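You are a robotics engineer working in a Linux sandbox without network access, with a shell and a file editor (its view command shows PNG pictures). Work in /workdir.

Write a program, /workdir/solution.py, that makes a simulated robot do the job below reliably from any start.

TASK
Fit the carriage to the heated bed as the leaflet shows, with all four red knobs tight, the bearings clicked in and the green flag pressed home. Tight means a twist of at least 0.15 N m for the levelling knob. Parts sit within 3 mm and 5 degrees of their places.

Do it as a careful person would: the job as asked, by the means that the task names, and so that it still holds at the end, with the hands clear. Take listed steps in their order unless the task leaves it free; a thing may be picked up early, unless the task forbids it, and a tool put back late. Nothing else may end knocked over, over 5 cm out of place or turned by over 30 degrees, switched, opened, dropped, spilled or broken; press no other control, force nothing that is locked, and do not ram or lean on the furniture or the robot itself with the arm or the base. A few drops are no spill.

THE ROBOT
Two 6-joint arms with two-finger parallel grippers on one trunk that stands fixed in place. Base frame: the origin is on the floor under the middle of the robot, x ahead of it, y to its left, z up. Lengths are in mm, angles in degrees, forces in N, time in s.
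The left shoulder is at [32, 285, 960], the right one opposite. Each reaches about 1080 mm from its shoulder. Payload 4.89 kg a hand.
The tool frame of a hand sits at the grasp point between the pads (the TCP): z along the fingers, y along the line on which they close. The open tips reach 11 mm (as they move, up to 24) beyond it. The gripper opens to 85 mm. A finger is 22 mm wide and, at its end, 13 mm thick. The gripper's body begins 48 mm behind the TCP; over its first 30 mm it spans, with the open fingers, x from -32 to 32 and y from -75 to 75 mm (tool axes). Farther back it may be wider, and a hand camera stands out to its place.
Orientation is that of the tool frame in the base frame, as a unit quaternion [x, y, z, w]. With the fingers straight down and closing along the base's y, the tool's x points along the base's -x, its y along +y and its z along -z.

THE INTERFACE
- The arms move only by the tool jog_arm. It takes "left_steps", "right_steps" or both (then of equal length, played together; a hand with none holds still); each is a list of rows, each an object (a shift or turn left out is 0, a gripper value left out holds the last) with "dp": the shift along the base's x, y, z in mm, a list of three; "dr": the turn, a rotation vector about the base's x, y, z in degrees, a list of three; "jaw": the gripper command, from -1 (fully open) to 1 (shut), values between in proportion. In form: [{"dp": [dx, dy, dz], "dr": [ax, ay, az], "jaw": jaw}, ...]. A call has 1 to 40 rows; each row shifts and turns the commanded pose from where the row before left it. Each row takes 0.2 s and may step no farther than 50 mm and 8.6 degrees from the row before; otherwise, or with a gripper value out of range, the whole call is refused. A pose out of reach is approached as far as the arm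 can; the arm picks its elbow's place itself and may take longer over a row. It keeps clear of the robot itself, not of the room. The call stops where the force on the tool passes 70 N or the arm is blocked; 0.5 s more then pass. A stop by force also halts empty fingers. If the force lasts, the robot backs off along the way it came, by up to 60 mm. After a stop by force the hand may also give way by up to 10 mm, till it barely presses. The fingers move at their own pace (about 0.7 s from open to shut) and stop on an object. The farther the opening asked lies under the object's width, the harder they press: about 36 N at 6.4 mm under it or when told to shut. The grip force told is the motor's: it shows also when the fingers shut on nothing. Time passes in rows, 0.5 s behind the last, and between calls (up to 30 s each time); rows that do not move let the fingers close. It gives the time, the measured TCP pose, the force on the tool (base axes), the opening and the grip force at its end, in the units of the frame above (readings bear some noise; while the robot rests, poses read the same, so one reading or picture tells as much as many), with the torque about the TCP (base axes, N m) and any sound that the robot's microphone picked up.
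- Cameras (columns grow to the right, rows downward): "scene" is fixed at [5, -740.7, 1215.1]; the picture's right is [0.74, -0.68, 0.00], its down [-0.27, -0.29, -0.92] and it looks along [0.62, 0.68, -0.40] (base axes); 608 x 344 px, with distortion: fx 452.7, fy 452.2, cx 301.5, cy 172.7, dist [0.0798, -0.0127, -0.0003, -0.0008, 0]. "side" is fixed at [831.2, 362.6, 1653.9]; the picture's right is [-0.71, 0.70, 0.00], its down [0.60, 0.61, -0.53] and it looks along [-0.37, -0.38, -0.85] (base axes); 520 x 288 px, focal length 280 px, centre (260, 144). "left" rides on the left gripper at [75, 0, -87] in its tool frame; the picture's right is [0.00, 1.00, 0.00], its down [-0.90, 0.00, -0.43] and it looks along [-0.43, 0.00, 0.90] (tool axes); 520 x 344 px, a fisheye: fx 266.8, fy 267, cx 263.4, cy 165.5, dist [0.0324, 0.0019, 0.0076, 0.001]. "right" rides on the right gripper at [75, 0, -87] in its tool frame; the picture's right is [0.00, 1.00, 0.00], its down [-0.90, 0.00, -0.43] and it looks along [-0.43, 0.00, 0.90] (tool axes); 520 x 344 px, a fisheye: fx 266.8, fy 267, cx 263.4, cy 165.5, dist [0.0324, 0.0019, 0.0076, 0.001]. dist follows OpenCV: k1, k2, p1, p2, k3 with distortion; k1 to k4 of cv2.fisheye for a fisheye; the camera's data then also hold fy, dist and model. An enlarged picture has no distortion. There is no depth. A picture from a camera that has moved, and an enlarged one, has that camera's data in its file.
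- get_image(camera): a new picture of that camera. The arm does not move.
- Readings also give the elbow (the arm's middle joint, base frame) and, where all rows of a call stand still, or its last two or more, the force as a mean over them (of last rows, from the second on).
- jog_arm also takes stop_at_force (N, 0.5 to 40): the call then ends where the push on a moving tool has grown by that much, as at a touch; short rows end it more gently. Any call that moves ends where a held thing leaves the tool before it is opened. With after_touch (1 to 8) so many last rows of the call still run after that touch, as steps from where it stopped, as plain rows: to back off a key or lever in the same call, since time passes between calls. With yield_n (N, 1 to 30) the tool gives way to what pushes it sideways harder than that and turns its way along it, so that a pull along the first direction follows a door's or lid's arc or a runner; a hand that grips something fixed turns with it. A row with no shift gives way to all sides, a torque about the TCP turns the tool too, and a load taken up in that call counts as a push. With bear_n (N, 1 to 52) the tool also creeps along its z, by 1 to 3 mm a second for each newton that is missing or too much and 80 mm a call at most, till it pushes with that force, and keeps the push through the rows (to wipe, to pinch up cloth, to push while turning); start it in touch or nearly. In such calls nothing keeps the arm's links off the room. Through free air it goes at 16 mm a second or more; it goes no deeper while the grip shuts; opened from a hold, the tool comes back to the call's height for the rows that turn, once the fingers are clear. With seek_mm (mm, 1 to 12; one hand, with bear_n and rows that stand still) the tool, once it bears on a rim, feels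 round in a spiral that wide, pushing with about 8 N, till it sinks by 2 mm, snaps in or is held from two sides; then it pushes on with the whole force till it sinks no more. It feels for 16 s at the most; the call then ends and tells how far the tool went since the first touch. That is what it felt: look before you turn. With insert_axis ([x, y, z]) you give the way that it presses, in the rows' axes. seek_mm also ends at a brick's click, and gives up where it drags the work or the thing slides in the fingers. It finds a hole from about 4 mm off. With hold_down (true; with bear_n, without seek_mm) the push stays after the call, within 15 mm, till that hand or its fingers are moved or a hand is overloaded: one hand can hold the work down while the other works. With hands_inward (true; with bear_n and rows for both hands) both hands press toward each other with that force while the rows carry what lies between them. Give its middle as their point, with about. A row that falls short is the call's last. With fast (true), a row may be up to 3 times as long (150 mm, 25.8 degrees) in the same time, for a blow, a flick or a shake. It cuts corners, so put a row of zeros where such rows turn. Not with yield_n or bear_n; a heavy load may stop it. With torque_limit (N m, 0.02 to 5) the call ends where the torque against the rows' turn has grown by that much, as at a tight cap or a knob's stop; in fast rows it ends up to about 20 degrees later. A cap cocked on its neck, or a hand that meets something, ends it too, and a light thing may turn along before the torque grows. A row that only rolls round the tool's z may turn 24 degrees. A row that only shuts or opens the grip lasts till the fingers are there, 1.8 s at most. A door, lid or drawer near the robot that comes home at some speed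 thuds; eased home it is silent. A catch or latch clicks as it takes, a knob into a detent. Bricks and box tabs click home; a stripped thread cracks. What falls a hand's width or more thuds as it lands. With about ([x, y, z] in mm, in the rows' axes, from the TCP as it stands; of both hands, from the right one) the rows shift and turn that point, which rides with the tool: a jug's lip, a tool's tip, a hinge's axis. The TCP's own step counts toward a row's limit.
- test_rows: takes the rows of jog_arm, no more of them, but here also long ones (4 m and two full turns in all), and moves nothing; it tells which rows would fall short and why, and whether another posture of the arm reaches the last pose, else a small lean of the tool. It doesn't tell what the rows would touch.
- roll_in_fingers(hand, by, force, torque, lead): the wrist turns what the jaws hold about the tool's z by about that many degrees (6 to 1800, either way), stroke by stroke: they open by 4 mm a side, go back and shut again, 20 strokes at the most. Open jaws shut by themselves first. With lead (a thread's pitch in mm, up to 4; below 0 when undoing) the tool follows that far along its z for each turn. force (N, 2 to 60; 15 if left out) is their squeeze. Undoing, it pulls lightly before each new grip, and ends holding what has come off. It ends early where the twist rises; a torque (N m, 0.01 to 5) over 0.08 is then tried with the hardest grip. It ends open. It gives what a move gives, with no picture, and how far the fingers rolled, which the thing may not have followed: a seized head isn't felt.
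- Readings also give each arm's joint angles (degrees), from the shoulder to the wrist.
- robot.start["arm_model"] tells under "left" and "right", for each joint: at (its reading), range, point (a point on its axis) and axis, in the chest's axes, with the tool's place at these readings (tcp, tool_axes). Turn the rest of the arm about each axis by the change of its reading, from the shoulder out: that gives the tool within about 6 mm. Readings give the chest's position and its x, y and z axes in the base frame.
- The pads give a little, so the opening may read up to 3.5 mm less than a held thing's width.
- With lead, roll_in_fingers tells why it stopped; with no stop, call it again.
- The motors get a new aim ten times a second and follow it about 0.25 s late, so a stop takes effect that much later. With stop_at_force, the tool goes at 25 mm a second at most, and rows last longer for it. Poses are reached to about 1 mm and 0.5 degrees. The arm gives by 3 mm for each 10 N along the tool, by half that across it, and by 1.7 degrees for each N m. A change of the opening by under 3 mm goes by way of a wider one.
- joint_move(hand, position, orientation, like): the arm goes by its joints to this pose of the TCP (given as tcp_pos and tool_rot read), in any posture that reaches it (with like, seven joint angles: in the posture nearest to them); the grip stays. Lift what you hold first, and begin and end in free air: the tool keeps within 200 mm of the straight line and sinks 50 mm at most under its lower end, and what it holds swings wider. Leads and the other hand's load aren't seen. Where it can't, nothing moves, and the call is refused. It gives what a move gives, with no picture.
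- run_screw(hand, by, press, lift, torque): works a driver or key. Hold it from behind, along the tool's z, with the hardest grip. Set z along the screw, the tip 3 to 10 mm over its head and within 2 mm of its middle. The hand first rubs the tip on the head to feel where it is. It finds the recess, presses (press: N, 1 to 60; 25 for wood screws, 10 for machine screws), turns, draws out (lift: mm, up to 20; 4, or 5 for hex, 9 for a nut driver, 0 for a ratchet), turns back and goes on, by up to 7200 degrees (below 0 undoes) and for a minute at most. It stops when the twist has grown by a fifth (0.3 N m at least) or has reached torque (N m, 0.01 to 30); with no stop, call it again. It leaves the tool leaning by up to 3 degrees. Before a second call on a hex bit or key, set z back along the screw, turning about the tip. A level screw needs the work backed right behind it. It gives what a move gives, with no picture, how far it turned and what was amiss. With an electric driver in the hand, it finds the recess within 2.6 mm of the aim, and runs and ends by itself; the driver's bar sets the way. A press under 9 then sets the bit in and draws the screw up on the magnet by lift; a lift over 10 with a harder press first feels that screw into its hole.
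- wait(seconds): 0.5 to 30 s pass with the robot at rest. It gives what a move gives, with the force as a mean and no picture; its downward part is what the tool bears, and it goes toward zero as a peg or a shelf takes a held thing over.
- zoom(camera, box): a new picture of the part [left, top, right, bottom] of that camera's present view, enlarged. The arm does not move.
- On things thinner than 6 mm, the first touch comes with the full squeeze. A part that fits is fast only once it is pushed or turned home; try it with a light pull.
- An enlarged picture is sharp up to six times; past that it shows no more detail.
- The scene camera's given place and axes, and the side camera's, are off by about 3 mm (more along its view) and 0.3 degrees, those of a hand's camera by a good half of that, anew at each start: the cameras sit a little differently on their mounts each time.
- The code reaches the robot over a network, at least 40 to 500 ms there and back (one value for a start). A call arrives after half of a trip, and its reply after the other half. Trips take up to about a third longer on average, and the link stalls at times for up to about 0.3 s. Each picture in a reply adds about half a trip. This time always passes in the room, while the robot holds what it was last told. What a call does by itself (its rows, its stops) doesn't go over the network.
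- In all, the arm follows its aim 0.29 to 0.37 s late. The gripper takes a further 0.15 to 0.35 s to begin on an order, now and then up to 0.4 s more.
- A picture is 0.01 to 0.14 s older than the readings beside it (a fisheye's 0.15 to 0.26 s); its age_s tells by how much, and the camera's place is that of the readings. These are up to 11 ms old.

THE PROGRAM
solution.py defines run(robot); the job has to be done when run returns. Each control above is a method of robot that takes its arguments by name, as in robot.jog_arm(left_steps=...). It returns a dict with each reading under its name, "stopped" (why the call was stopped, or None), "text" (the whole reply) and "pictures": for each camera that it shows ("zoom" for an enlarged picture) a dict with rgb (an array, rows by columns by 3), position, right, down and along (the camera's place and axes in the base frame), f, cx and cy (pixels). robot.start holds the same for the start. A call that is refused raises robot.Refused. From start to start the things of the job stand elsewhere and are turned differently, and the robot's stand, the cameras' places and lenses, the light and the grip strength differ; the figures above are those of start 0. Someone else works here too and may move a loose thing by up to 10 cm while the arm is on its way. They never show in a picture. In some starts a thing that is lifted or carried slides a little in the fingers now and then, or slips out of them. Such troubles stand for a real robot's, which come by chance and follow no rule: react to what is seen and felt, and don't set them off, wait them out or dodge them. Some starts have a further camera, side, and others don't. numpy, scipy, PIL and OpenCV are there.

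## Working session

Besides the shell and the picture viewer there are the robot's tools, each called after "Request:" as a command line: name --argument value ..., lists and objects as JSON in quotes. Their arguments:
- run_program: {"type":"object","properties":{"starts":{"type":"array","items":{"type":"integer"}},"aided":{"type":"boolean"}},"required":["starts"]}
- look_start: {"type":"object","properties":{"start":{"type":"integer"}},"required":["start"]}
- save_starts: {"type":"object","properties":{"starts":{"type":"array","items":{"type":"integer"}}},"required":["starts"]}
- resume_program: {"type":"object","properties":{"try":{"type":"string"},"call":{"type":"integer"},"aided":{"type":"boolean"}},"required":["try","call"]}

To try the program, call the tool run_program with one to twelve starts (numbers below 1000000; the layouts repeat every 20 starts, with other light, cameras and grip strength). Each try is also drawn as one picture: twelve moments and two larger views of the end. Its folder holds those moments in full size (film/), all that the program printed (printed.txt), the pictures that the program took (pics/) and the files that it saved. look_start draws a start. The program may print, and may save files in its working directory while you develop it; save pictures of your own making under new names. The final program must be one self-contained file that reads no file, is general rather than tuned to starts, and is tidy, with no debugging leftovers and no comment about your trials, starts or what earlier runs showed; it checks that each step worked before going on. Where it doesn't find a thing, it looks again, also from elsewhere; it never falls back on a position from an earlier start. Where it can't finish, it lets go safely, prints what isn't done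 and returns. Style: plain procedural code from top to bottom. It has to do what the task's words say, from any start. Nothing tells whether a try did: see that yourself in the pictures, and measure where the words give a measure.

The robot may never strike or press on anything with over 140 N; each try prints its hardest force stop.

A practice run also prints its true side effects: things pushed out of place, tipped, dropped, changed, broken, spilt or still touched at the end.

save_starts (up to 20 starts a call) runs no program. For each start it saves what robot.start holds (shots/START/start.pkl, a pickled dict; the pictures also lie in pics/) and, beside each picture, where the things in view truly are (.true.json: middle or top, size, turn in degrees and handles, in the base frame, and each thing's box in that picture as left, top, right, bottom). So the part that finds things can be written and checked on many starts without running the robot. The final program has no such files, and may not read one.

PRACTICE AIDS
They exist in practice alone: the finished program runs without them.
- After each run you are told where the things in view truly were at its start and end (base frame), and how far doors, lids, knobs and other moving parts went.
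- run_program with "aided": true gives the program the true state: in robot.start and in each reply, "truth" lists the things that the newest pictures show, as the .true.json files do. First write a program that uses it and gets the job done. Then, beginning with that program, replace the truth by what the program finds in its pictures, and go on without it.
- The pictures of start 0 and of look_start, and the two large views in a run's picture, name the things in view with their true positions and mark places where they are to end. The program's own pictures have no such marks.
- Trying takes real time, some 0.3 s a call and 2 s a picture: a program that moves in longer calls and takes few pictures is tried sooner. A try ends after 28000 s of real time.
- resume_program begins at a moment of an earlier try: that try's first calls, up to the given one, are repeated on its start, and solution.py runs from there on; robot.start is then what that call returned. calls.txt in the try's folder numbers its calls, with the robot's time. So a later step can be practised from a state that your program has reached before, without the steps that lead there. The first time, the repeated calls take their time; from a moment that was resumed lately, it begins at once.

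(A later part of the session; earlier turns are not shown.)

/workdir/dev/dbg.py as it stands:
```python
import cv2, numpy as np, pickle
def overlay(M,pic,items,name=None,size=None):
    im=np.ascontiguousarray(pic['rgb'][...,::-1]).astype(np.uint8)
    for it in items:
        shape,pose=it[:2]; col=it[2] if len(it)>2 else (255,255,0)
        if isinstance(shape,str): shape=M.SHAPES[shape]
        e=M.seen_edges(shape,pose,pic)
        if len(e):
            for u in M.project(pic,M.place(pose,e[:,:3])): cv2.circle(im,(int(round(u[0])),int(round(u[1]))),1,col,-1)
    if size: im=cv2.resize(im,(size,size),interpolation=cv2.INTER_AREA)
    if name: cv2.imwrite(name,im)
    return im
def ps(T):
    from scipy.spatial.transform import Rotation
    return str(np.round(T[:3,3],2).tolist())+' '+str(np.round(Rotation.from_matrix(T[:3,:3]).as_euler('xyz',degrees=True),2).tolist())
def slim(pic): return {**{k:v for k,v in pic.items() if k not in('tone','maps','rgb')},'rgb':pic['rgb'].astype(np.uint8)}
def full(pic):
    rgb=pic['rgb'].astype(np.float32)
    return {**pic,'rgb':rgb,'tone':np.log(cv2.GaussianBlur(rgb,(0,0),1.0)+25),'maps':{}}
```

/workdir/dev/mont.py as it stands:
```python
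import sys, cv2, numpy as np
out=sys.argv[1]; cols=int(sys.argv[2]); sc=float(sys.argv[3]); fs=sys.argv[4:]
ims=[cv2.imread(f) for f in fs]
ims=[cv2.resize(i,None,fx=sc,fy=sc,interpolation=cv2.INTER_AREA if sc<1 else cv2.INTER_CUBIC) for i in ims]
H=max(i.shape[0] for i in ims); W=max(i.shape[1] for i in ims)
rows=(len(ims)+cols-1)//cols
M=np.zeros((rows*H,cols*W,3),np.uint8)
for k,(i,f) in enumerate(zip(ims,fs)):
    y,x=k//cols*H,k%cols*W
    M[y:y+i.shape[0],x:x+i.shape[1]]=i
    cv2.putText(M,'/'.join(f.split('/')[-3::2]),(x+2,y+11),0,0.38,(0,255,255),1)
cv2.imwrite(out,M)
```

Request:
run_program --starts '[1,4,6,7,8,13,14,15,17,18,19,5]' --aided true

```text
start 1: the program ran to its end; ended at 34 s after 17 calls; force stops 0; side effects: none; picture: runs/009_start1/film.png
truly, at the start (base frame, mm): strain relief middle [559.0, -298.0, 748.0], turned -60.0 degrees; short spacer middle [334.0, -208.0, 747.0], turned 41.0 degrees; long spacer middle [723.0, -333.0, 749.0], turned 64.0 degrees; long spacer middle [363.0, -246.0, 749.0], turned 92.0 degrees; long spacer middle [681.0, 22.0, 749.0], turned -178.0 degrees; bed carriage middle [436.0, 226.0, 751.0], turned -89.0 degrees; linear bearing middle [763.0, 179.0, 747.0], turned 52.0 degrees; linear bearing middle [670.0, 242.0, 747.0], turned -83.0 degrees; linear bearing middle [566.0, 147.0, 747.0], turned -10.0 degrees; levelling knob middle [487.0, -231.0, 745.0], turned 77.0 degrees; levelling knob middle [630.0, -253.0, 745.0], turned 67.0 degrees; levelling knob middle [351.0, -308.0, 745.0], turned 2.0 degrees; levelling knob middle [391.0, -182.0, 745.0], turned 155.0 degrees; end stop flag middle [588.0, -131.0, 758.0], turned -166.0 degrees; bearing rest middle [620.0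, 75.0, 749.0], turned -90.0 degrees; bed leaflet middle [809.0, -94.0, 873.0], turned -89.0 degrees
truly, at the end (base frame, mm): strain relief middle [559.0, -298.0, 748.0], turned -60.0 degrees; short spacer middle [334.0, -208.0, 747.0], turned 41.0 degrees; long spacer middle [723.0, -333.0, 749.0], turned 64.0 degrees; long spacer middle [363.0, -246.0, 749.0], turned 92.0 degrees; long spacer middle [681.0, 22.0, 749.0], turned -178.0 degrees; bed carriage middle [436.0, 226.0, 751.0], turned -89.0 degrees; linear bearing middle [763.0, 179.0, 747.0], turned 52.0 degrees; linear bearing middle [670.0, 242.0, 747.0], turned -83.0 degrees; linear bearing middle [566.0, 147.0, 747.0], turned -10.0 degrees; levelling knob middle [487.0, -231.0, 745.0], turned 77.0 degrees; levelling knob middle [630.0, -253.0, 745.0], turned 67.0 degrees; levelling knob middle [351.0, -308.0, 745.0], turned 2.0 degrees; levelling knob middle [391.0, -182.0, 745.0], turned 155.0 degrees; end stop flag middle [588.0, -131.0, 758.0], turned -166.0 degrees; gear train base middle [410.0, 680.0, 779.0], turned -90.0 degrees; bridge pillar middle [538.0, 630.0, 764.0], turned 90.0 degrees

start 4: the program crashed; ended at 6 s after 3 calls; force stops 0; side effects: none; picture: runs/009_start4/film.png
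truly, at the start (base frame, mm): strain relief middle [506.0, -115.0, 748.0], turned 11.0 degrees; short spacer middle [427.0, -254.0, 747.0], turned 150.0 degrees; long spacer middle [232.0, -329.0, 749.0], turned 45.0 degrees; long spacer middle [439.0, -180.0, 749.0], turned -148.0 degrees; long spacer middle [224.0, -370.0, 749.0], turned 69.0 degrees; bed carriage middle [351.0, 228.0, 751.0], turned 20.0 degrees; linear bearing middle [656.0, 208.0, 747.0], turned 142.0 degrees; linear bearing middle [472.0, 71.0, 747.0], turned 86.0 degrees; linear bearing middle [456.0, -21.0, 747.0], turned -80.0 degrees; levelling knob middle [253.0, -232.0, 745.0], turned -1.0 degrees; levelling knob middle [503.0, -183.0, 745.0], turned -107.0 degrees; levelling knob middle [342.0, -253.0, 745.0], turned -74.0 degrees; levelling knob middle [324.0, -336.0, 745.0], turned 44.0 degrees; end stop flag middle [550.0, -251.0, 758.0], turned 67.0 degrees; bearing rest middle [534.0, 87.0, 749.0], turned -89.0 degrees; bed leaflet middle [711.0, -137.0, 873.0], turned -101.0 degrees
truly, at the end (base frame, mm): strain relief middle [506.0, -115.0, 748.0], turned 11.0 degrees; short spacer middle [427.0, -254.0, 747.0], turned 150.0 degrees; long spacer middle [232.0, -329.0, 749.0], turned 45.0 degrees; long spacer middle [439.0, -180.0, 749.0], turned -148.0 degrees; long spacer middle [224.0, -370.0, 749.0], turned 69.0 degrees; bed carriage middle [351.0, 228.0, 751.0], turned 20.0 degrees; linear bearing middle [656.0, 208.0, 747.0], turned 142.0 degrees; linear bearing middle [472.0, 71.0, 747.0], turned 86.0 degrees; linear bearing middle [456.0, -21.0, 747.0], turned -80.0 degrees; levelling knob middle [253.0, -232.0, 745.0], turned -1.0 degrees; levelling knob middle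 [503.0, -183.0, 745.0], turned -107.0 degrees; levelling knob middle [342.0, -253.0, 745.0], turned -74.0 degrees; levelling knob middle [324.0, -336.0, 745.0], turned 44.0 degrees; end stop flag middle [550.0, -251.0, 758.0], turned 67.0 degrees; bed leaflet middle [711.0, -137.0, 873.0], turned -101.0 degrees; bearing rest middle [534.0, 87.0, 749.0], turned -89.0 degrees
Traceback (most recent call last):
  File "solution.py", line 512, in run
    b=[t for t in tr if t['name']=='heated bed'][0]; bed=upright(b['centre'][0],b['centre'][1],740,b['yaw']); out['bed']=bed
      ~~~~~~~~~~~~~~~~~~~~~~~~~~~~~~~~~~~~~~~~~~^^^
IndexError: list index out of range

start 6: the program ran to its end; ended at 37 s after 17 calls; force stops 0; side effects: none; picture: runs/009_start6/film.png
truly, at the start (base frame, mm): strain relief middle [520.0, -49.0, 748.0], turned 171.0 degrees; short spacer middle [622.0, -59.0, 747.0], turned -136.0 degrees; long spacer middle [516.0, -148.0, 749.0], turned -32.0 degrees; long spacer middle [562.0, -158.0, 749.0], turned -129.0 degrees; long spacer middle [669.0, -63.0, 749.0], turned -62.0 degrees; bed carriage middle [813.0, 350.0, 751.0], turned -48.0 degrees; linear bearing middle [735.0, 45.0, 747.0], turned -138.0 degrees; linear bearing middle [722.0, -48.0, 747.0], turned -171.0 degrees; linear bearing middle [946.0, 277.0, 747.0], turned -11.0 degrees; levelling knob middle [597.0, -117.0, 745.0], turned 135.0 degrees; levelling knob middle [491.0, 77.0, 745.0], turned 151.0 degrees; levelling knob middle [405.0, -13.0, 745.0], turned -46.0 degrees; levelling knob middle [571.0, -12.0, 745.0], turned 33.0 degrees; end stop flag middle [582.0, -219.0, 758.0], turned 150.0 degrees; heated bed middle [647.0, 159.0,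 761.0], turned -135.0 degrees; bearing rest middle [845.0, 109.0, 749.0], turned -135.0 degrees
truly, at the end (base frame, mm): strain relief middle [520.0, -49.0, 748.0], turned 171.0 degrees; short spacer middle [622.0, -59.0, 747.0], turned -136.0 degrees; long spacer middle [516.0, -148.0, 749.0], turned -32.0 degrees; long spacer middle [562.0, -158.0, 749.0], turned -129.0 degrees; long spacer middle [669.0, -63.0, 749.0], turned -62.0 degrees; bed carriage middle [813.0, 350.0, 751.0], turned -48.0 degrees; linear bearing middle [735.0, 45.0, 747.0], turned -138.0 degrees; linear bearing middle [722.0, -48.0, 747.0], turned -171.0 degrees; linear bearing middle [946.0, 277.0, 747.0], turned -11.0 degrees; levelling knob middle [597.0, -117.0, 745.0], turned 135.0 degrees; levelling knob middle [491.0, 77.0, 745.0], turned 151.0 degrees; levelling knob middle [405.0, -13.0, 745.0], turned -46.0 degrees; levelling knob middle [571.0, -12.0, 745.0], turned 33.0 degrees; end stop flag middle [582.0, -219.0, 758.0], turned 150.0 degrees

start 7: the program ran to its end; ended at 36 s after 17 calls; force stops 0; side effects: none; picture: runs/009_start7/film.png
truly, at the start (base frame, mm): strain relief middle [672.0, -218.0, 748.0], turned 7.0 degrees; short spacer middle [478.0, -228.0, 747.0], turned -123.0 degrees; long spacer middle [488.0, -66.0, 749.0], turned -11.0 degrees; long spacer middle [517.0, -132.0, 749.0], turned 93.0 degrees; long spacer middle [582.0, -50.0, 749.0], turned 69.0 degrees; bed carriage middle [424.0, 328.0, 751.0], turned 45.0 degrees; linear bearing middle [666.0, 260.0, 747.0], turned 125.0 degrees; linear bearing middle [584.0, 270.0, 747.0], turned 107.0 degrees; linear bearing middle [579.0, 159.0, 750.0],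 turned 140.0 degrees; levelling knob middle [458.0, -132.0, 745.0], turned -45.0 degrees; levelling knob middle [355.0, -192.0, 745.0], turned 139.0 degrees; levelling knob middle [672.0, -162.0, 745.0], turned -108.0 degrees; levelling knob middle [655.0, -12.0, 745.0], turned -91.0 degrees; end stop flag middle [632.0, 163.0, 764.0], turned -172.0 degrees; bearing rest middle [620.0, 175.0, 749.0], turned -90.0 degrees; heated bed middle [445.0, 70.0, 761.0], turned -90.0 degrees
truly, at the end (base frame, mm): strain relief middle [672.0, -218.0, 748.0], turned 7.0 degrees; short spacer middle [478.0, -228.0, 747.0], turned -123.0 degrees; long spacer middle [488.0, -66.0, 749.0], turned -11.0 degrees; long spacer middle [517.0, -132.0, 749.0], turned 93.0 degrees; long spacer middle [582.0, -50.0, 749.0], turned 69.0 degrees; bed carriage middle [424.0, 328.0, 751.0], turned 45.0 degrees; linear bearing middle [666.0, 260.0, 747.0], turned 125.0 degrees; linear bearing middle [584.0, 270.0, 747.0], turned 107.0 degrees; linear bearing middle [579.0, 159.0, 750.0], turned 140.0 degrees; levelling knob middle [458.0, -132.0, 745.0], turned -45.0 degrees; levelling knob middle [355.0, -192.0, 745.0], turned 139.0 degrees; levelling knob middle [672.0, -162.0, 745.0], turned -108.0 degrees; levelling knob middle [655.0, -12.0, 745.0], turned -91.0 degrees; end stop flag middle [632.0, 163.0, 764.0], turned -172.0 degrees; double gear middle [375.0, 580.0, 749.0], turned -59.0 degrees; gear spacer middle [355.0, 505.0, 753.0], turned 90.0 degrees

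start 8: the program ran to its end; ended at 36 s after 17 calls; force stops 0; side effects: none; picture: runs/009_start8/film.png
truly, at the start (base frame, mm): strain relief middle [562.0, -161.0, 748.0], turned 76.0 degrees; short spacer middle [441.0, -109.0, 747.0], turned 22.0 degrees; long spacer middle [486.0, -162.0, 749.0], turned 3.0 degrees; long spacer middle [542.0, -93.0, 749.0], turned 42.0 degrees; long spacer middle [609.0, -70.0, 749.0], turned -143.0 degrees; bed carriage middle [740.0, 264.0, 751.0], turned 31.0 degrees; linear bearing middle [708.0, -6.0, 754.0], turned -44.0 degrees; linear bearing middle [944.0, 125.0, 747.0], turned -143.0 degrees; linear bearing middle [801.0, 123.0, 747.0], turned -136.0 degrees; levelling knob middle [400.0, -63.0, 745.0], turned -123.0 degrees; levelling knob middle [442.0, -223.0, 745.0], turned 75.0 degrees; levelling knob middle [470.0, -18.0, 745.0], turned 69.0 degrees; levelling knob middle [350.0, 4.0, 745.0], turned 144.0 degrees; end stop flag middle [525.0, -122.0, 758.0], turned 52.0 degrees; heated bed middle [576.0, 88.0, 761.0], turned -135.0 degrees; bed leaflet middle [852.0, -175.0, 873.0], turned -147.0 degrees
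truly, at the end (base frame, mm): strain relief middle [562.0, -161.0, 748.0], turned 76.0 degrees; short spacer middle [441.0, -109.0, 747.0], turned 22.0 degrees; long spacer middle [486.0, -162.0, 749.0], turned 3.0 degrees; long spacer middle [542.0, -93.0, 749.0], turned 42.0 degrees; long spacer middle [609.0, -70.0, 749.0], turned -143.0 degrees; bed carriage middle [740.0, 264.0, 751.0], turned 31.0 degrees; linear bearing middle [708.0, -6.0, 754.0], turned -44.0 degrees; linear bearing middle [944.0, 125.0, 747.0], turned -143.0 degrees; linear bearing middle [801.0, 123.0, 747.0], turned -136.0 degrees; levelling knob middle [400.0, -63.0, 745.0], turned -123.0 degrees; levelling knob middle [442.0, -223.0, 745.0], turned 75.0 degrees; levelling knob middle [470.0, -18.0, 745.0], turned 69.0 degrees; levelling knob middle [350.0, 4.0, 745.0], turned 144.0 degrees; end stop flag middle [525.0, -122.0, 758.0], turned 52.0 degrees

start 13: the program ran to its end; ended at 33 s after 17 calls; force stops 0; side effects: none; picture: runs/009_start13/film.png
truly, at the start (base frame, mm): strain relief middle [737.0, -133.0, 748.0], turned -57.0 degrees; short spacer middle [718.0, -31.0, 747.0], turned 81.0 degrees; long spacer middle [658.0, -34.0, 749.0], turned 86.0 degrees; long spacer middle [420.0, -135.0, 749.0], turned -37.0 degrees; long spacer middle [392.0, -92.0, 749.0], turned -152.0 degrees; bed carriage middle [476.0, 343.0, 751.0], turned -4.0 degrees; linear bearing middle [656.0, 4.0, 748.0], turned -18.0 degrees; linear bearing middle [632.0, 391.0, 747.0], turned 48.0 degrees; linear bearing middle [479.0, 204.0, 747.0], turned 169.0 degrees; levelling knob middle [488.0, -227.0, 745.0], turned 25.0 degrees; levelling knob middle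 [460.0, -79.0, 745.0], turned -129.0 degrees; levelling knob middle [650.0, -142.0, 745.0], turned 16.0 degrees; levelling knob middle [576.0, -132.0, 745.0], turned 54.0 degrees; end stop flag middle [609.0, 235.0, 758.0], turned -82.0 degrees; bearing rest middle [670.0, 175.0, 749.0], turned -90.0 degrees; bed leaflet middle [868.0, 140.0, 873.0], turned -97.0 degrees
truly, at the end (base frame, mm): strain relief middle [737.0, -133.0, 748.0], turned -57.0 degrees; short spacer middle [718.0, -31.0, 747.0], turned 81.0 degrees; long spacer middle [658.0, -34.0, 749.0], turned 86.0 degrees; long spacer middle [420.0, -135.0, 749.0], turned -37.0 degrees; long spacer middle [392.0, -92.0, 749.0], turned -152.0 degrees; bed carriage middle [476.0, 343.0, 751.0], turned -4.0 degrees; linear bearing middle [656.0, 4.0, 748.0], turned -18.0 degrees; linear bearing middle [632.0, 391.0, 747.0], turned 48.0 degrees; linear bearing middle [479.0, 204.0, 747.0], turned 169.0 degrees; levelling knob middle [488.0, -227.0, 745.0], turned 25.0 degrees; levelling knob middle [460.0, -79.0, 745.0], turned -129.0 degrees; levelling knob middle [650.0, -142.0, 745.0], turned 16.0 degrees; levelling knob middle [576.0, -132.0, 745.0], turned 54.0 degrees; end stop flag middle [609.0, 235.0, 758.0], turned -82.0 degrees; double gear middle [425.0, 580.0, 749.0], turned -59.0 degrees; gear spacer middle [405.0, 505.0, 753.0], turned 90.0 degrees

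start 14: the program crashed; ended at 5 s after 3 calls; force stops 0; side effects: none; picture: runs/009_start14/film.png
truly, at the start (base frame, mm): strain relief middle [446.0, -263.0, 748.0], turned -152.0 degrees; short spacer middle [263.0, -60.0, 747.0], turned -54.0 degrees; long spacer middle [487.0, 154.0, 749.0], turned -83.0 degrees; long spacer middle [531.0, -107.0, 749.0], turned -75.0 degrees; long spacer middle [367.0, -113.0, 749.0], turned -150.0 degrees; bed carriage middle [389.0, 289.0, 751.0], turned 77.0 degrees; linear bearing middle [648.0, -50.0, 748.0], turned -134.0 degrees; linear bearing middle [635.0, 112.0, 748.0], turned 97.0 degrees; linear bearing middle [518.0, 41.0, 748.0], turned -134.0 degrees; levelling knob middle [351.0, -207.0, 745.0], turned 25.0 degrees; levelling knob middle [541.0, -195.0, 745.0], turned -149.0 degrees; levelling knob middle [452.0, -140.0, 745.0], turned -173.0 degrees; levelling knob middle [384.0, -273.0, 745.0], turned 175.0 degrees; end stop flag middle [357.0, -154.0, 758.0], turned 75.0 degrees; bed leaflet middle [781.0, 33.0, 873.0], turned -79.0 degrees; bearing rest middle [570.0, 125.0, 749.0], turned -90.0 degrees
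truly, at the end (base frame, mm): strain relief middle [446.0, -263.0, 748.0], turned -152.0 degrees; short spacer middle [263.0, -60.0, 747.0], turned -54.0 degrees; long spacer middle [487.0, 154.0, 749.0], turned -83.0 degrees; long spacer middle [531.0, -107.0, 749.0], turned -75.0 degrees; long spacer middle [367.0, -113.0, 749.0], turned -150.0 degrees; bed carriage middle [389.0, 289.0, 751.0], turned 77.0 degrees; linear bearing middle [648.0, -50.0, 748.0], turned -134.0 degrees; linear bearing middle [635.0, 112.0, 748.0], turned 97.0 degrees; linear bearing middle [518.0, 41.0, 748.0], turned -134.0 degrees; levelling knob middle [351.0, -207.0, 745.0], turned 25.0 degrees; levelling knob middle [541.0, -195.0, 745.0], turned -149.0 degrees; levelling knob middle [452.0, -140.0, 745.0], turned -173.0 degrees; levelling knob middle [384.0, -273.0, 745.0], turned 175.0 degrees; end stop flag middle [357.0, -154.0, 758.0], turned 75.0 degrees; bed leaflet middle [781.0, 33.0, 873.0], turned -79.0 degrees; bearing rest middle [570.0, 125.0, 749.0], turned -90.0 degrees
Traceback (most recent call last):
  File "solution.py", line 512, in run
    b=[t for t in tr if t['name']=='heated bed'][0]; bed=upright(b['centre'][0],b['centre'][1],740,b['yaw']); out['bed']=bed
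      ~~~~~~~~~~~~~~~~~~~~~~~~~~~~~~~~~~~~~~~~~~^^^
IndexError: list index out of range

start 15: the program crashed; ended at 6 s after 3 calls; force stops 0; side effects: none; picture: runs/009_start15/film.png
truly, at the start (base frame, mm): strain relief middle [661.0, -221.0, 748.0], turned 171.0 degrees; short spacer middle [251.0, -261.0, 747.0], turned 75.0 degrees; long spacer middle [509.0, 196.0, 749.0], turned 148.0 degrees; long spacer middle [606.0, -112.0, 749.0], turned 67.0 degrees; long spacer middle [395.0, -221.0, 749.0], turned 99.0 degrees; bed carriage middle [368.0, 244.0, 751.0], turned -81.0 degrees; linear bearing middle [565.0, 208.0, 751.0], turned 9.0 degrees; linear bearing middle [588.0, 326.0, 747.0], turned -45.0 degrees; linear bearing middle [627.0, 36.0, 755.0], turned -82.0 degrees; levelling knob middle [382.0, -163.0, 745.0], turned 16.0 degrees; levelling knob middle [314.0, -269.0, 745.0], turned -149.0 degrees; levelling knob middle [526.0, -137.0, 745.0], turned 175.0 degrees; levelling knob middle [527.0, -220.0, 745.0], turned 68.0 degrees; end stop flag middle [539.0, -30.0, 758.0], turned -150.0 degrees; bearing rest middle [620.0, 84.0, 749.0], turned -82.0 degrees; bed leaflet middle [783.0, 72.0, 873.0], turned -89.0 degrees
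truly, at the end (base frame, mm): strain relief middle [661.0, -221.0, 748.0], turned 171.0 degrees; short spacer middle [251.0, -261.0, 747.0], turned 75.0 degrees; long spacer middle [509.0, 196.0, 749.0], turned 148.0 degrees; long spacer middle [606.0, -112.0, 749.0], turned 67.0 degrees; long spacer middle [395.0, -221.0, 749.0], turned 99.0 degrees; bed carriage middle [368.0, 244.0, 751.0], turned -81.0 degrees; linear bearing middle [565.0, 208.0, 751.0], turned 9.0 degrees; linear bearing middle [588.0, 326.0, 747.0], turned -45.0 degrees; linear bearing middle [627.0, 36.0, 755.0], turned -82.0 degrees; levelling knob middle [382.0, -163.0, 745.0], turned 16.0 degrees; levelling knob middle [314.0, -269.0, 745.0], turned -149.0 degrees; levelling knob middle [526.0, -137.0, 745.0], turned 175.0 degrees; levelling knob middle [527.0, -220.0, 745.0], turned 68.0 degrees; end stop flag middle [539.0, -30.0, 758.0], turned -150.0 degrees; bed leaflet middle [783.0, 72.0, 873.0], turned -89.0 degrees; bearing rest middle [620.0, 84.0, 749.0], turned -82.0 degrees
Traceback (most recent call last):
  File "solution.py", line 512, in run
    b=[t for t in tr if t['name']=='heated bed'][0]; bed=upright(b['centre'][0],b['centre'][1],740,b['yaw']); out['bed']=bed
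      ~~~~~~~~~~~~~~~~~~~~~~~~~~~~~~~~~~~~~~~~~~^^^
IndexError: list index out of range

start 17: the program ran to its end; ended at 37 s after 17 calls; force stops 0; side effects: none; picture: runs/009_start17/film.png
truly, at the start (base frame, mm): strain relief middle [557.0, -129.0, 748.0], turned -3.0 degrees; short spacer middle [387.0, -149.0, 747.0], turned 0.0 degrees; long spacer middle [433.0, -146.0, 749.0], turned 165.0 degrees; long spacer middle [486.0, -150.0, 749.0], turned -122.0 degrees; long spacer middle [682.0, -276.0, 749.0], turned 10.0 degrees; bed carriage middle [473.0, 282.0, 751.0], turned -103.0 degrees; linear bearing middle [718.0, 69.0, 751.0], turned 163.0 degrees; linear bearing middle [625.0, 338.0, 747.0], turned 18.0 degrees; linear bearing middle [677.0, -170.0, 747.0], turned -161.0 degrees; levelling knob middle [551.0, -225.0, 745.0], turned 171.0 degrees; levelling knob middle [398.0, -201.0, 745.0], turned -93.0 degrees; levelling knob middle [695.0, -106.0, 745.0], turned 133.0 degrees; levelling knob middle [528.0, -300.0, 745.0], turned 54.0 degrees; end stop flag middle [744.0, 237.0, 758.0], turned 11.0 degrees; heated bed middle [495.0, 20.0, 761.0], turned -90.0 degrees; bearing rest middle [676.0, 95.0, 749.0], turned -85.0 degrees
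truly, at the end (base frame, mm): strain relief middle [557.0, -129.0, 748.0], turned -3.0 degrees; short spacer middle [387.0, -149.0, 747.0], turned 0.0 degrees; long spacer middle [433.0, -146.0, 749.0], turned 165.0 degrees; long spacer middle [486.0, -150.0, 749.0], turned -122.0 degrees; long spacer middle [682.0, -276.0, 749.0], turned 10.0 degrees; bed carriage middle [473.0, 282.0, 751.0], turned -103.0 degrees; linear bearing middle [718.0, 69.0, 751.0], turned 163.0 degrees; linear bearing middle [625.0, 338.0, 747.0], turned 18.0 degrees; linear bearing middle [677.0, -170.0, 747.0], turned -161.0 degrees; levelling knob middle [551.0, -225.0, 745.0], turned 171.0 degrees; levelling knob middle [398.0, -201.0, 745.0], turned -93.0 degrees; levelling knob middle [695.0, -106.0, 745.0], turned 133.0 degrees; levelling knob middle [528.0, -300.0, 745.0], turned 54.0 degrees; end stop flag middle [744.0, 237.0, 758.0], turned 11.0 degrees; gear train base middle [460.0, 730.0, 779.0], turned -90.0 degrees; double gear middle [425.0, 530.0, 749.0], turned -59.0 degrees

start 18: the program crashed; ended at 8 s after 3 calls; force stops 0; side effects: none; picture: runs/009_start18/film.png
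truly, at the start (base frame, mm): strain relief middle [499.0, -148.0, 748.0], turned -80.0 degrees; short spacer middle [576.0, -124.0, 747.0], turned 113.0 degrees; long spacer middle [564.0, -8.0, 749.0], turned -44.0 degrees; long spacer middle [565.0, 45.0, 749.0], turned 25.0 degrees; long spacer middle [527.0, 44.0, 749.0], turned -40.0 degrees; bed carriage middle [366.0, 291.0, 751.0], turned -167.0 degrees; linear bearing middle [516.0, 225.0, 747.0], turned -92.0 degrees; linear bearing middle [718.0, 238.0, 748.0], turned -116.0 degrees; linear bearing middle [544.0, 165.0, 747.0], turned -128.0 degrees; levelling knob middle [389.0, -176.0, 745.0], turned -30.0 degrees; levelling knob middle [388.0, -246.0, 745.0], turned -119.0 degrees; levelling knob middle [278.0, -227.0, 745.0], turned -139.0 degrees; levelling knob middle [626.0, -287.0, 745.0], turned -8.0 degrees; end stop flag middle [321.0, -163.0, 758.0], turned -170.0 degrees; bearing rest middle [629.0, 121.0, 749.0], turned -92.0 degrees; bed leaflet middle [779.0, -5.0, 873.0], turned -89.0 degrees
truly, at the end (base frame, mm): strain relief middle [499.0, -148.0, 748.0], turned -80.0 degrees; short spacer middle [576.0, -124.0, 747.0], turned 113.0 degrees; long spacer middle [564.0, -8.0, 749.0], turned -44.0 degrees; long spacer middle [565.0, 45.0, 749.0], turned 25.0 degrees; long spacer middle [527.0, 44.0, 749.0], turned -40.0 degrees; bed carriage middle [366.0, 291.0, 751.0], turned -167.0 degrees; linear bearing middle [516.0, 225.0, 747.0], turned -92.0 degrees; linear bearing middle [718.0, 238.0, 748.0], turned -116.0 degrees; linear bearing middle [544.0, 165.0, 747.0], turned -128.0 degrees; levelling knob middle [389.0, -176.0, 745.0], turned -30.0 degrees; levelling knob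 middle [388.0, -246.0, 745.0], turned -119.0 degrees; levelling knob middle [278.0, -227.0, 745.0], turned -139.0 degrees; levelling knob middle [626.0, -287.0, 745.0], turned -8.0 degrees; end stop flag middle [321.0, -163.0, 758.0], turned -170.0 degrees; bed leaflet middle [779.0, -5.0, 873.0], turned -89.0 degrees; bearing rest middle [629.0, 121.0, 749.0], turned -92.0 degrees
Traceback (most recent call last):
  File "solution.py", line 512, in run
    b=[t for t in tr if t['name']=='heated bed'][0]; bed=upright(b['centre'][0],b['centre'][1],740,b['yaw']); out['bed']=bed
      ~~~~~~~~~~~~~~~~~~~~~~~~~~~~~~~~~~~~~~~~~~^^^
IndexError: list index out of range

start 19: the program crashed; ended at 6 s after 3 calls; force stops 0; side effects: none; picture: runs/009_start19/film.png
truly, at the start (base frame, mm): strain relief middle [588.0, -325.0, 748.0], turned -74.0 degrees; short spacer middle [374.0, -265.0, 747.0], turned 179.0 degrees; long spacer middle [413.0, -214.0, 749.0], turned -32.0 degrees; long spacer middle [618.0, -155.0, 749.0], turned -24.0 degrees; long spacer middle [611.0, -249.0, 749.0], turned 54.0 degrees; bed carriage middle [380.0, 157.0, 751.0], turned -1.0 degrees; linear bearing middle [579.0, -164.0, 753.0], turned -76.0 degrees; linear bearing middle [559.0, -38.0, 755.0], turned -89.0 degrees; linear bearing middle [555.0, 119.0, 747.0], turned -165.0 degrees; levelling knob middle [359.0, -366.0, 745.0], turned -57.0 degrees; levelling knob middle [288.0, -347.0, 745.0], turned 141.0 degrees; levelling knob middle [506.0, -301.0, 745.0], turned 48.0 degrees; levelling knob middle [307.0, -261.0, 745.0], turned 82.0 degrees; end stop flag middle [268.0, -19.0, 758.0], turned -155.0 degrees; bed leaflet middle [747.0, -40.0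, 873.0], turned -91.0 degrees; bearing rest middle [560.0, -66.0, 749.0], turned -89.0 degrees
truly, at the end (base frame, mm): strain relief middle [588.0, -325.0, 748.0], turned -74.0 degrees; short spacer middle [374.0, -265.0, 747.0], turned 179.0 degrees; long spacer middle [413.0, -214.0, 749.0], turned -32.0 degrees; long spacer middle [618.0, -155.0, 749.0], turned -24.0 degrees; long spacer middle [611.0, -249.0, 749.0], turned 54.0 degrees; bed carriage middle [380.0, 157.0, 751.0], turned -1.0 degrees; linear bearing middle [579.0, -164.0, 753.0], turned -76.0 degrees; linear bearing middle [559.0, -38.0, 755.0], turned -89.0 degrees; linear bearing middle [555.0, 119.0, 747.0], turned -165.0 degrees; levelling knob middle [359.0, -366.0, 745.0], turned -57.0 degrees; levelling knob middle [288.0, -347.0, 745.0], turned 141.0 degrees; levelling knob middle [506.0, -301.0, 745.0], turned 48.0 degrees; levelling knob middle [307.0, -261.0, 745.0], turned 82.0 degrees; end stop flag middle [268.0, -19.0, 758.0], turned -155.0 degrees; bed leaflet middle [747.0, -40.0, 873.0], turned -91.0 degrees; bearing rest middle [560.0, -66.0, 749.0], turned -89.0 degrees
Traceback (most recent call last):
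  File "solution.py", line 512, in run
    b=[t for t in tr if t['name']=='heated bed'][0]; bed=upright(b['centre'][0],b['centre'][1],740,b['yaw']); out['bed']=bed
      ~~~~~~~~~~~~~~~~~~~~~~~~~~~~~~~~~~~~~~~~~~^^^
IndexError: list index out of range

start 5: the program crashed; ended at 5 s after 3 calls; force stops 0; side effects: none; picture: runs/009_start5/film.png
truly, at the start (base frame, mm): strain relief middle [578.0, -196.0, 748.0], turned -96.0 degrees; short spacer middle [213.0, -224.0, 747.0], turned 146.0 degrees; long spacer middle [365.0, -292.0, 749.0], turned 69.0 degrees; long spacer middle [302.0, -252.0, 749.0], turned -98.0 degrees; long spacer middle [481.0, -209.0, 749.0], turned -92.0 degrees; bed carriage middle [349.0, 184.0, 751.0], turned 79.0 degrees; linear bearing middle [479.0, -9.0, 747.0], turned -68.0 degrees; linear bearing middle [589.0, 181.0, 748.0], turned -25.0 degrees; linear bearing middle [488.0, -124.0, 747.0], turned -37.0 degrees; levelling knob middle [446.0, -290.0, 745.0], turned -70.0 degrees; levelling knob middle [291.0, -308.0, 745.0], turned -55.0 degrees; levelling knob middle [519.0, -315.0, 745.0], turned -157.0 degrees; levelling knob middle [387.0, -376.0, 745.0], turned 130.0 degrees; end stop flag middle [542.0, 201.0, 758.0], turned 61.0 degrees; bed leaflet middle [731.0, -93.0, 873.0], turned -97.0 degrees; bearing rest middle [546.0, 23.0, 749.0], turned -82.0 degrees
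truly, at the end (base frame, mm): strain relief middle [578.0, -196.0, 748.0], turned -96.0 degrees; short spacer middle [213.0, -224.0, 747.0], turned 146.0 degrees; long spacer middle [365.0, -292.0, 749.0], turned 69.0 degrees; long spacer middle [302.0, -252.0, 749.0], turned -98.0 degrees; long spacer middle [481.0, -209.0, 749.0], turned -92.0 degrees; bed carriage middle [349.0, 184.0, 751.0], turned 79.0 degrees; linear bearing middle [479.0, -9.0, 747.0], turned -68.0 degrees; linear bearing middle [589.0, 181.0, 748.0], turned -25.0 degrees; linear bearing middle [488.0, -124.0, 747.0], turned -37.0 degrees; levelling knob middle [446.0, -290.0, 745.0], turned -70.0 degrees; levelling knob middle [291.0, -308.0, 745.0], turned -55.0 degrees; levelling knob middle [519.0, -315.0, 745.0], turned -157.0 degrees; levelling knob middle [387.0, -376.0, 745.0], turned 130.0 degrees; end stop flag middle [542.0, 201.0, 758.0], turned 61.0 degrees; bed leaflet middle [731.0, -93.0, 873.0], turned -97.0 degrees; bearing rest middle [546.0, 23.0, 749.0], turned -82.0 degrees
Traceback (most recent call last):
  File "solution.py", line 512, in run
    b=[t for t in tr if t['name']=='heated bed'][0]; bed=upright(b['centre'][0],b['centre'][1],740,b['yaw']); out['bed']=bed
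      ~~~~~~~~~~~~~~~~~~~~~~~~~~~~~~~~~~~~~~~~~~^^^
IndexError: list index out of range
```

```bash
cd /workdir; ls runs; tail -n 3 runs/0{09,1?,2?}_*/printed.txt
```

```text
002_start0
003_start0
004_start0
005_start0
006_start0
007_start0
008_start0
009_start1
009_start13
009_start14
009_start15
009_start17
009_start18
009_start19
009_start4
009_start5
009_start6
009_start7
009_start8
==> runs/009_start1/printed.txt <==

==> runs/009_start13/printed.txt <==

==> runs/009_start14/printed.txt <==
    b=[t for t in tr if t['name']=='heated bed'][0]; bed=upright(b['centre'][0],b['centre'][1],740,b['yaw']); out['bed']=bed
      ~~~~~~~~~~~~~~~~~~~~~~~~~~~~~~~~~~~~~~~~~~^^^
IndexError: list index out of range

==> runs/009_start15/printed.txt <==
    b=[t for t in tr if t['name']=='heated bed'][0]; bed=upright(b['centre'][0],b['centre'][1],740,b['yaw']); out['bed']=bed
      ~~~~~~~~~~~~~~~~~~~~~~~~~~~~~~~~~~~~~~~~~~^^^
IndexError: list index out of range

==> runs/009_start17/printed.txt <==

==> runs/009_start18/printed.txt <==
    b=[t for t in tr if t['name']=='heated bed'][0]; bed=upright(b['centre'][0],b['centre'][1],740,b['yaw']); out['bed']=bed
      ~~~~~~~~~~~~~~~~~~~~~~~~~~~~~~~~~~~~~~~~~~^^^
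IndexError: list index out of range

==> runs/009_start19/printed.txt <==
    b=[t for t in tr if t['name']=='heated bed'][0]; bed=upright(b['centre'][0],b['centre'][1],740,b['yaw']); out['bed']=bed
      ~~~~~~~~~~~~~~~~~~~~~~~~~~~~~~~~~~~~~~~~~~^^^
IndexError: list index out of range

==> runs/009_start4/printed.txt <==
    b=[t for t in tr if t['name']=='heated bed'][0]; bed=upright(b['centre'][0],b['centre'][1],740,b['yaw']); out['bed']=bed
      ~~~~~~~~~~~~~~~~~~~~~~~~~~~~~~~~~~~~~~~~~~^^^
IndexError: list index out of range

==> runs/009_start5/printed.txt <==
    b=[t for t in tr if t['name']=='heated bed'][0]; bed=upright(b['centre'][0],b['centre'][1],740,b['yaw']); out['bed']=bed
      ~~~~~~~~~~~~~~~~~~~~~~~~~~~~~~~~~~~~~~~~~~^^^
IndexError: list index out of range

==> runs/009_start6/printed.txt <==

==> runs/009_start7/printed.txt <==

==> runs/009_start8/printed.txt <==tail: cannot open 'runs/01?_*/printed.txt' for reading: No such file or directory
tail: cannot open 'runs/02?_*/printed.txt' for reading: No such file or directory
```

```bash
cd /workdir
python3 dev/mont.py /tmp/m.png 6 0.5 runs/009_*/pics/003_zoom.png $(ls runs/009_start13/pics/*zoom.png | tail -6) $(ls runs/009_start8/pics/*zoom.png | tail -6)  $(ls runs/009_start1/pics/*zoom.png | tail -6)
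```

```text
(no output)
```

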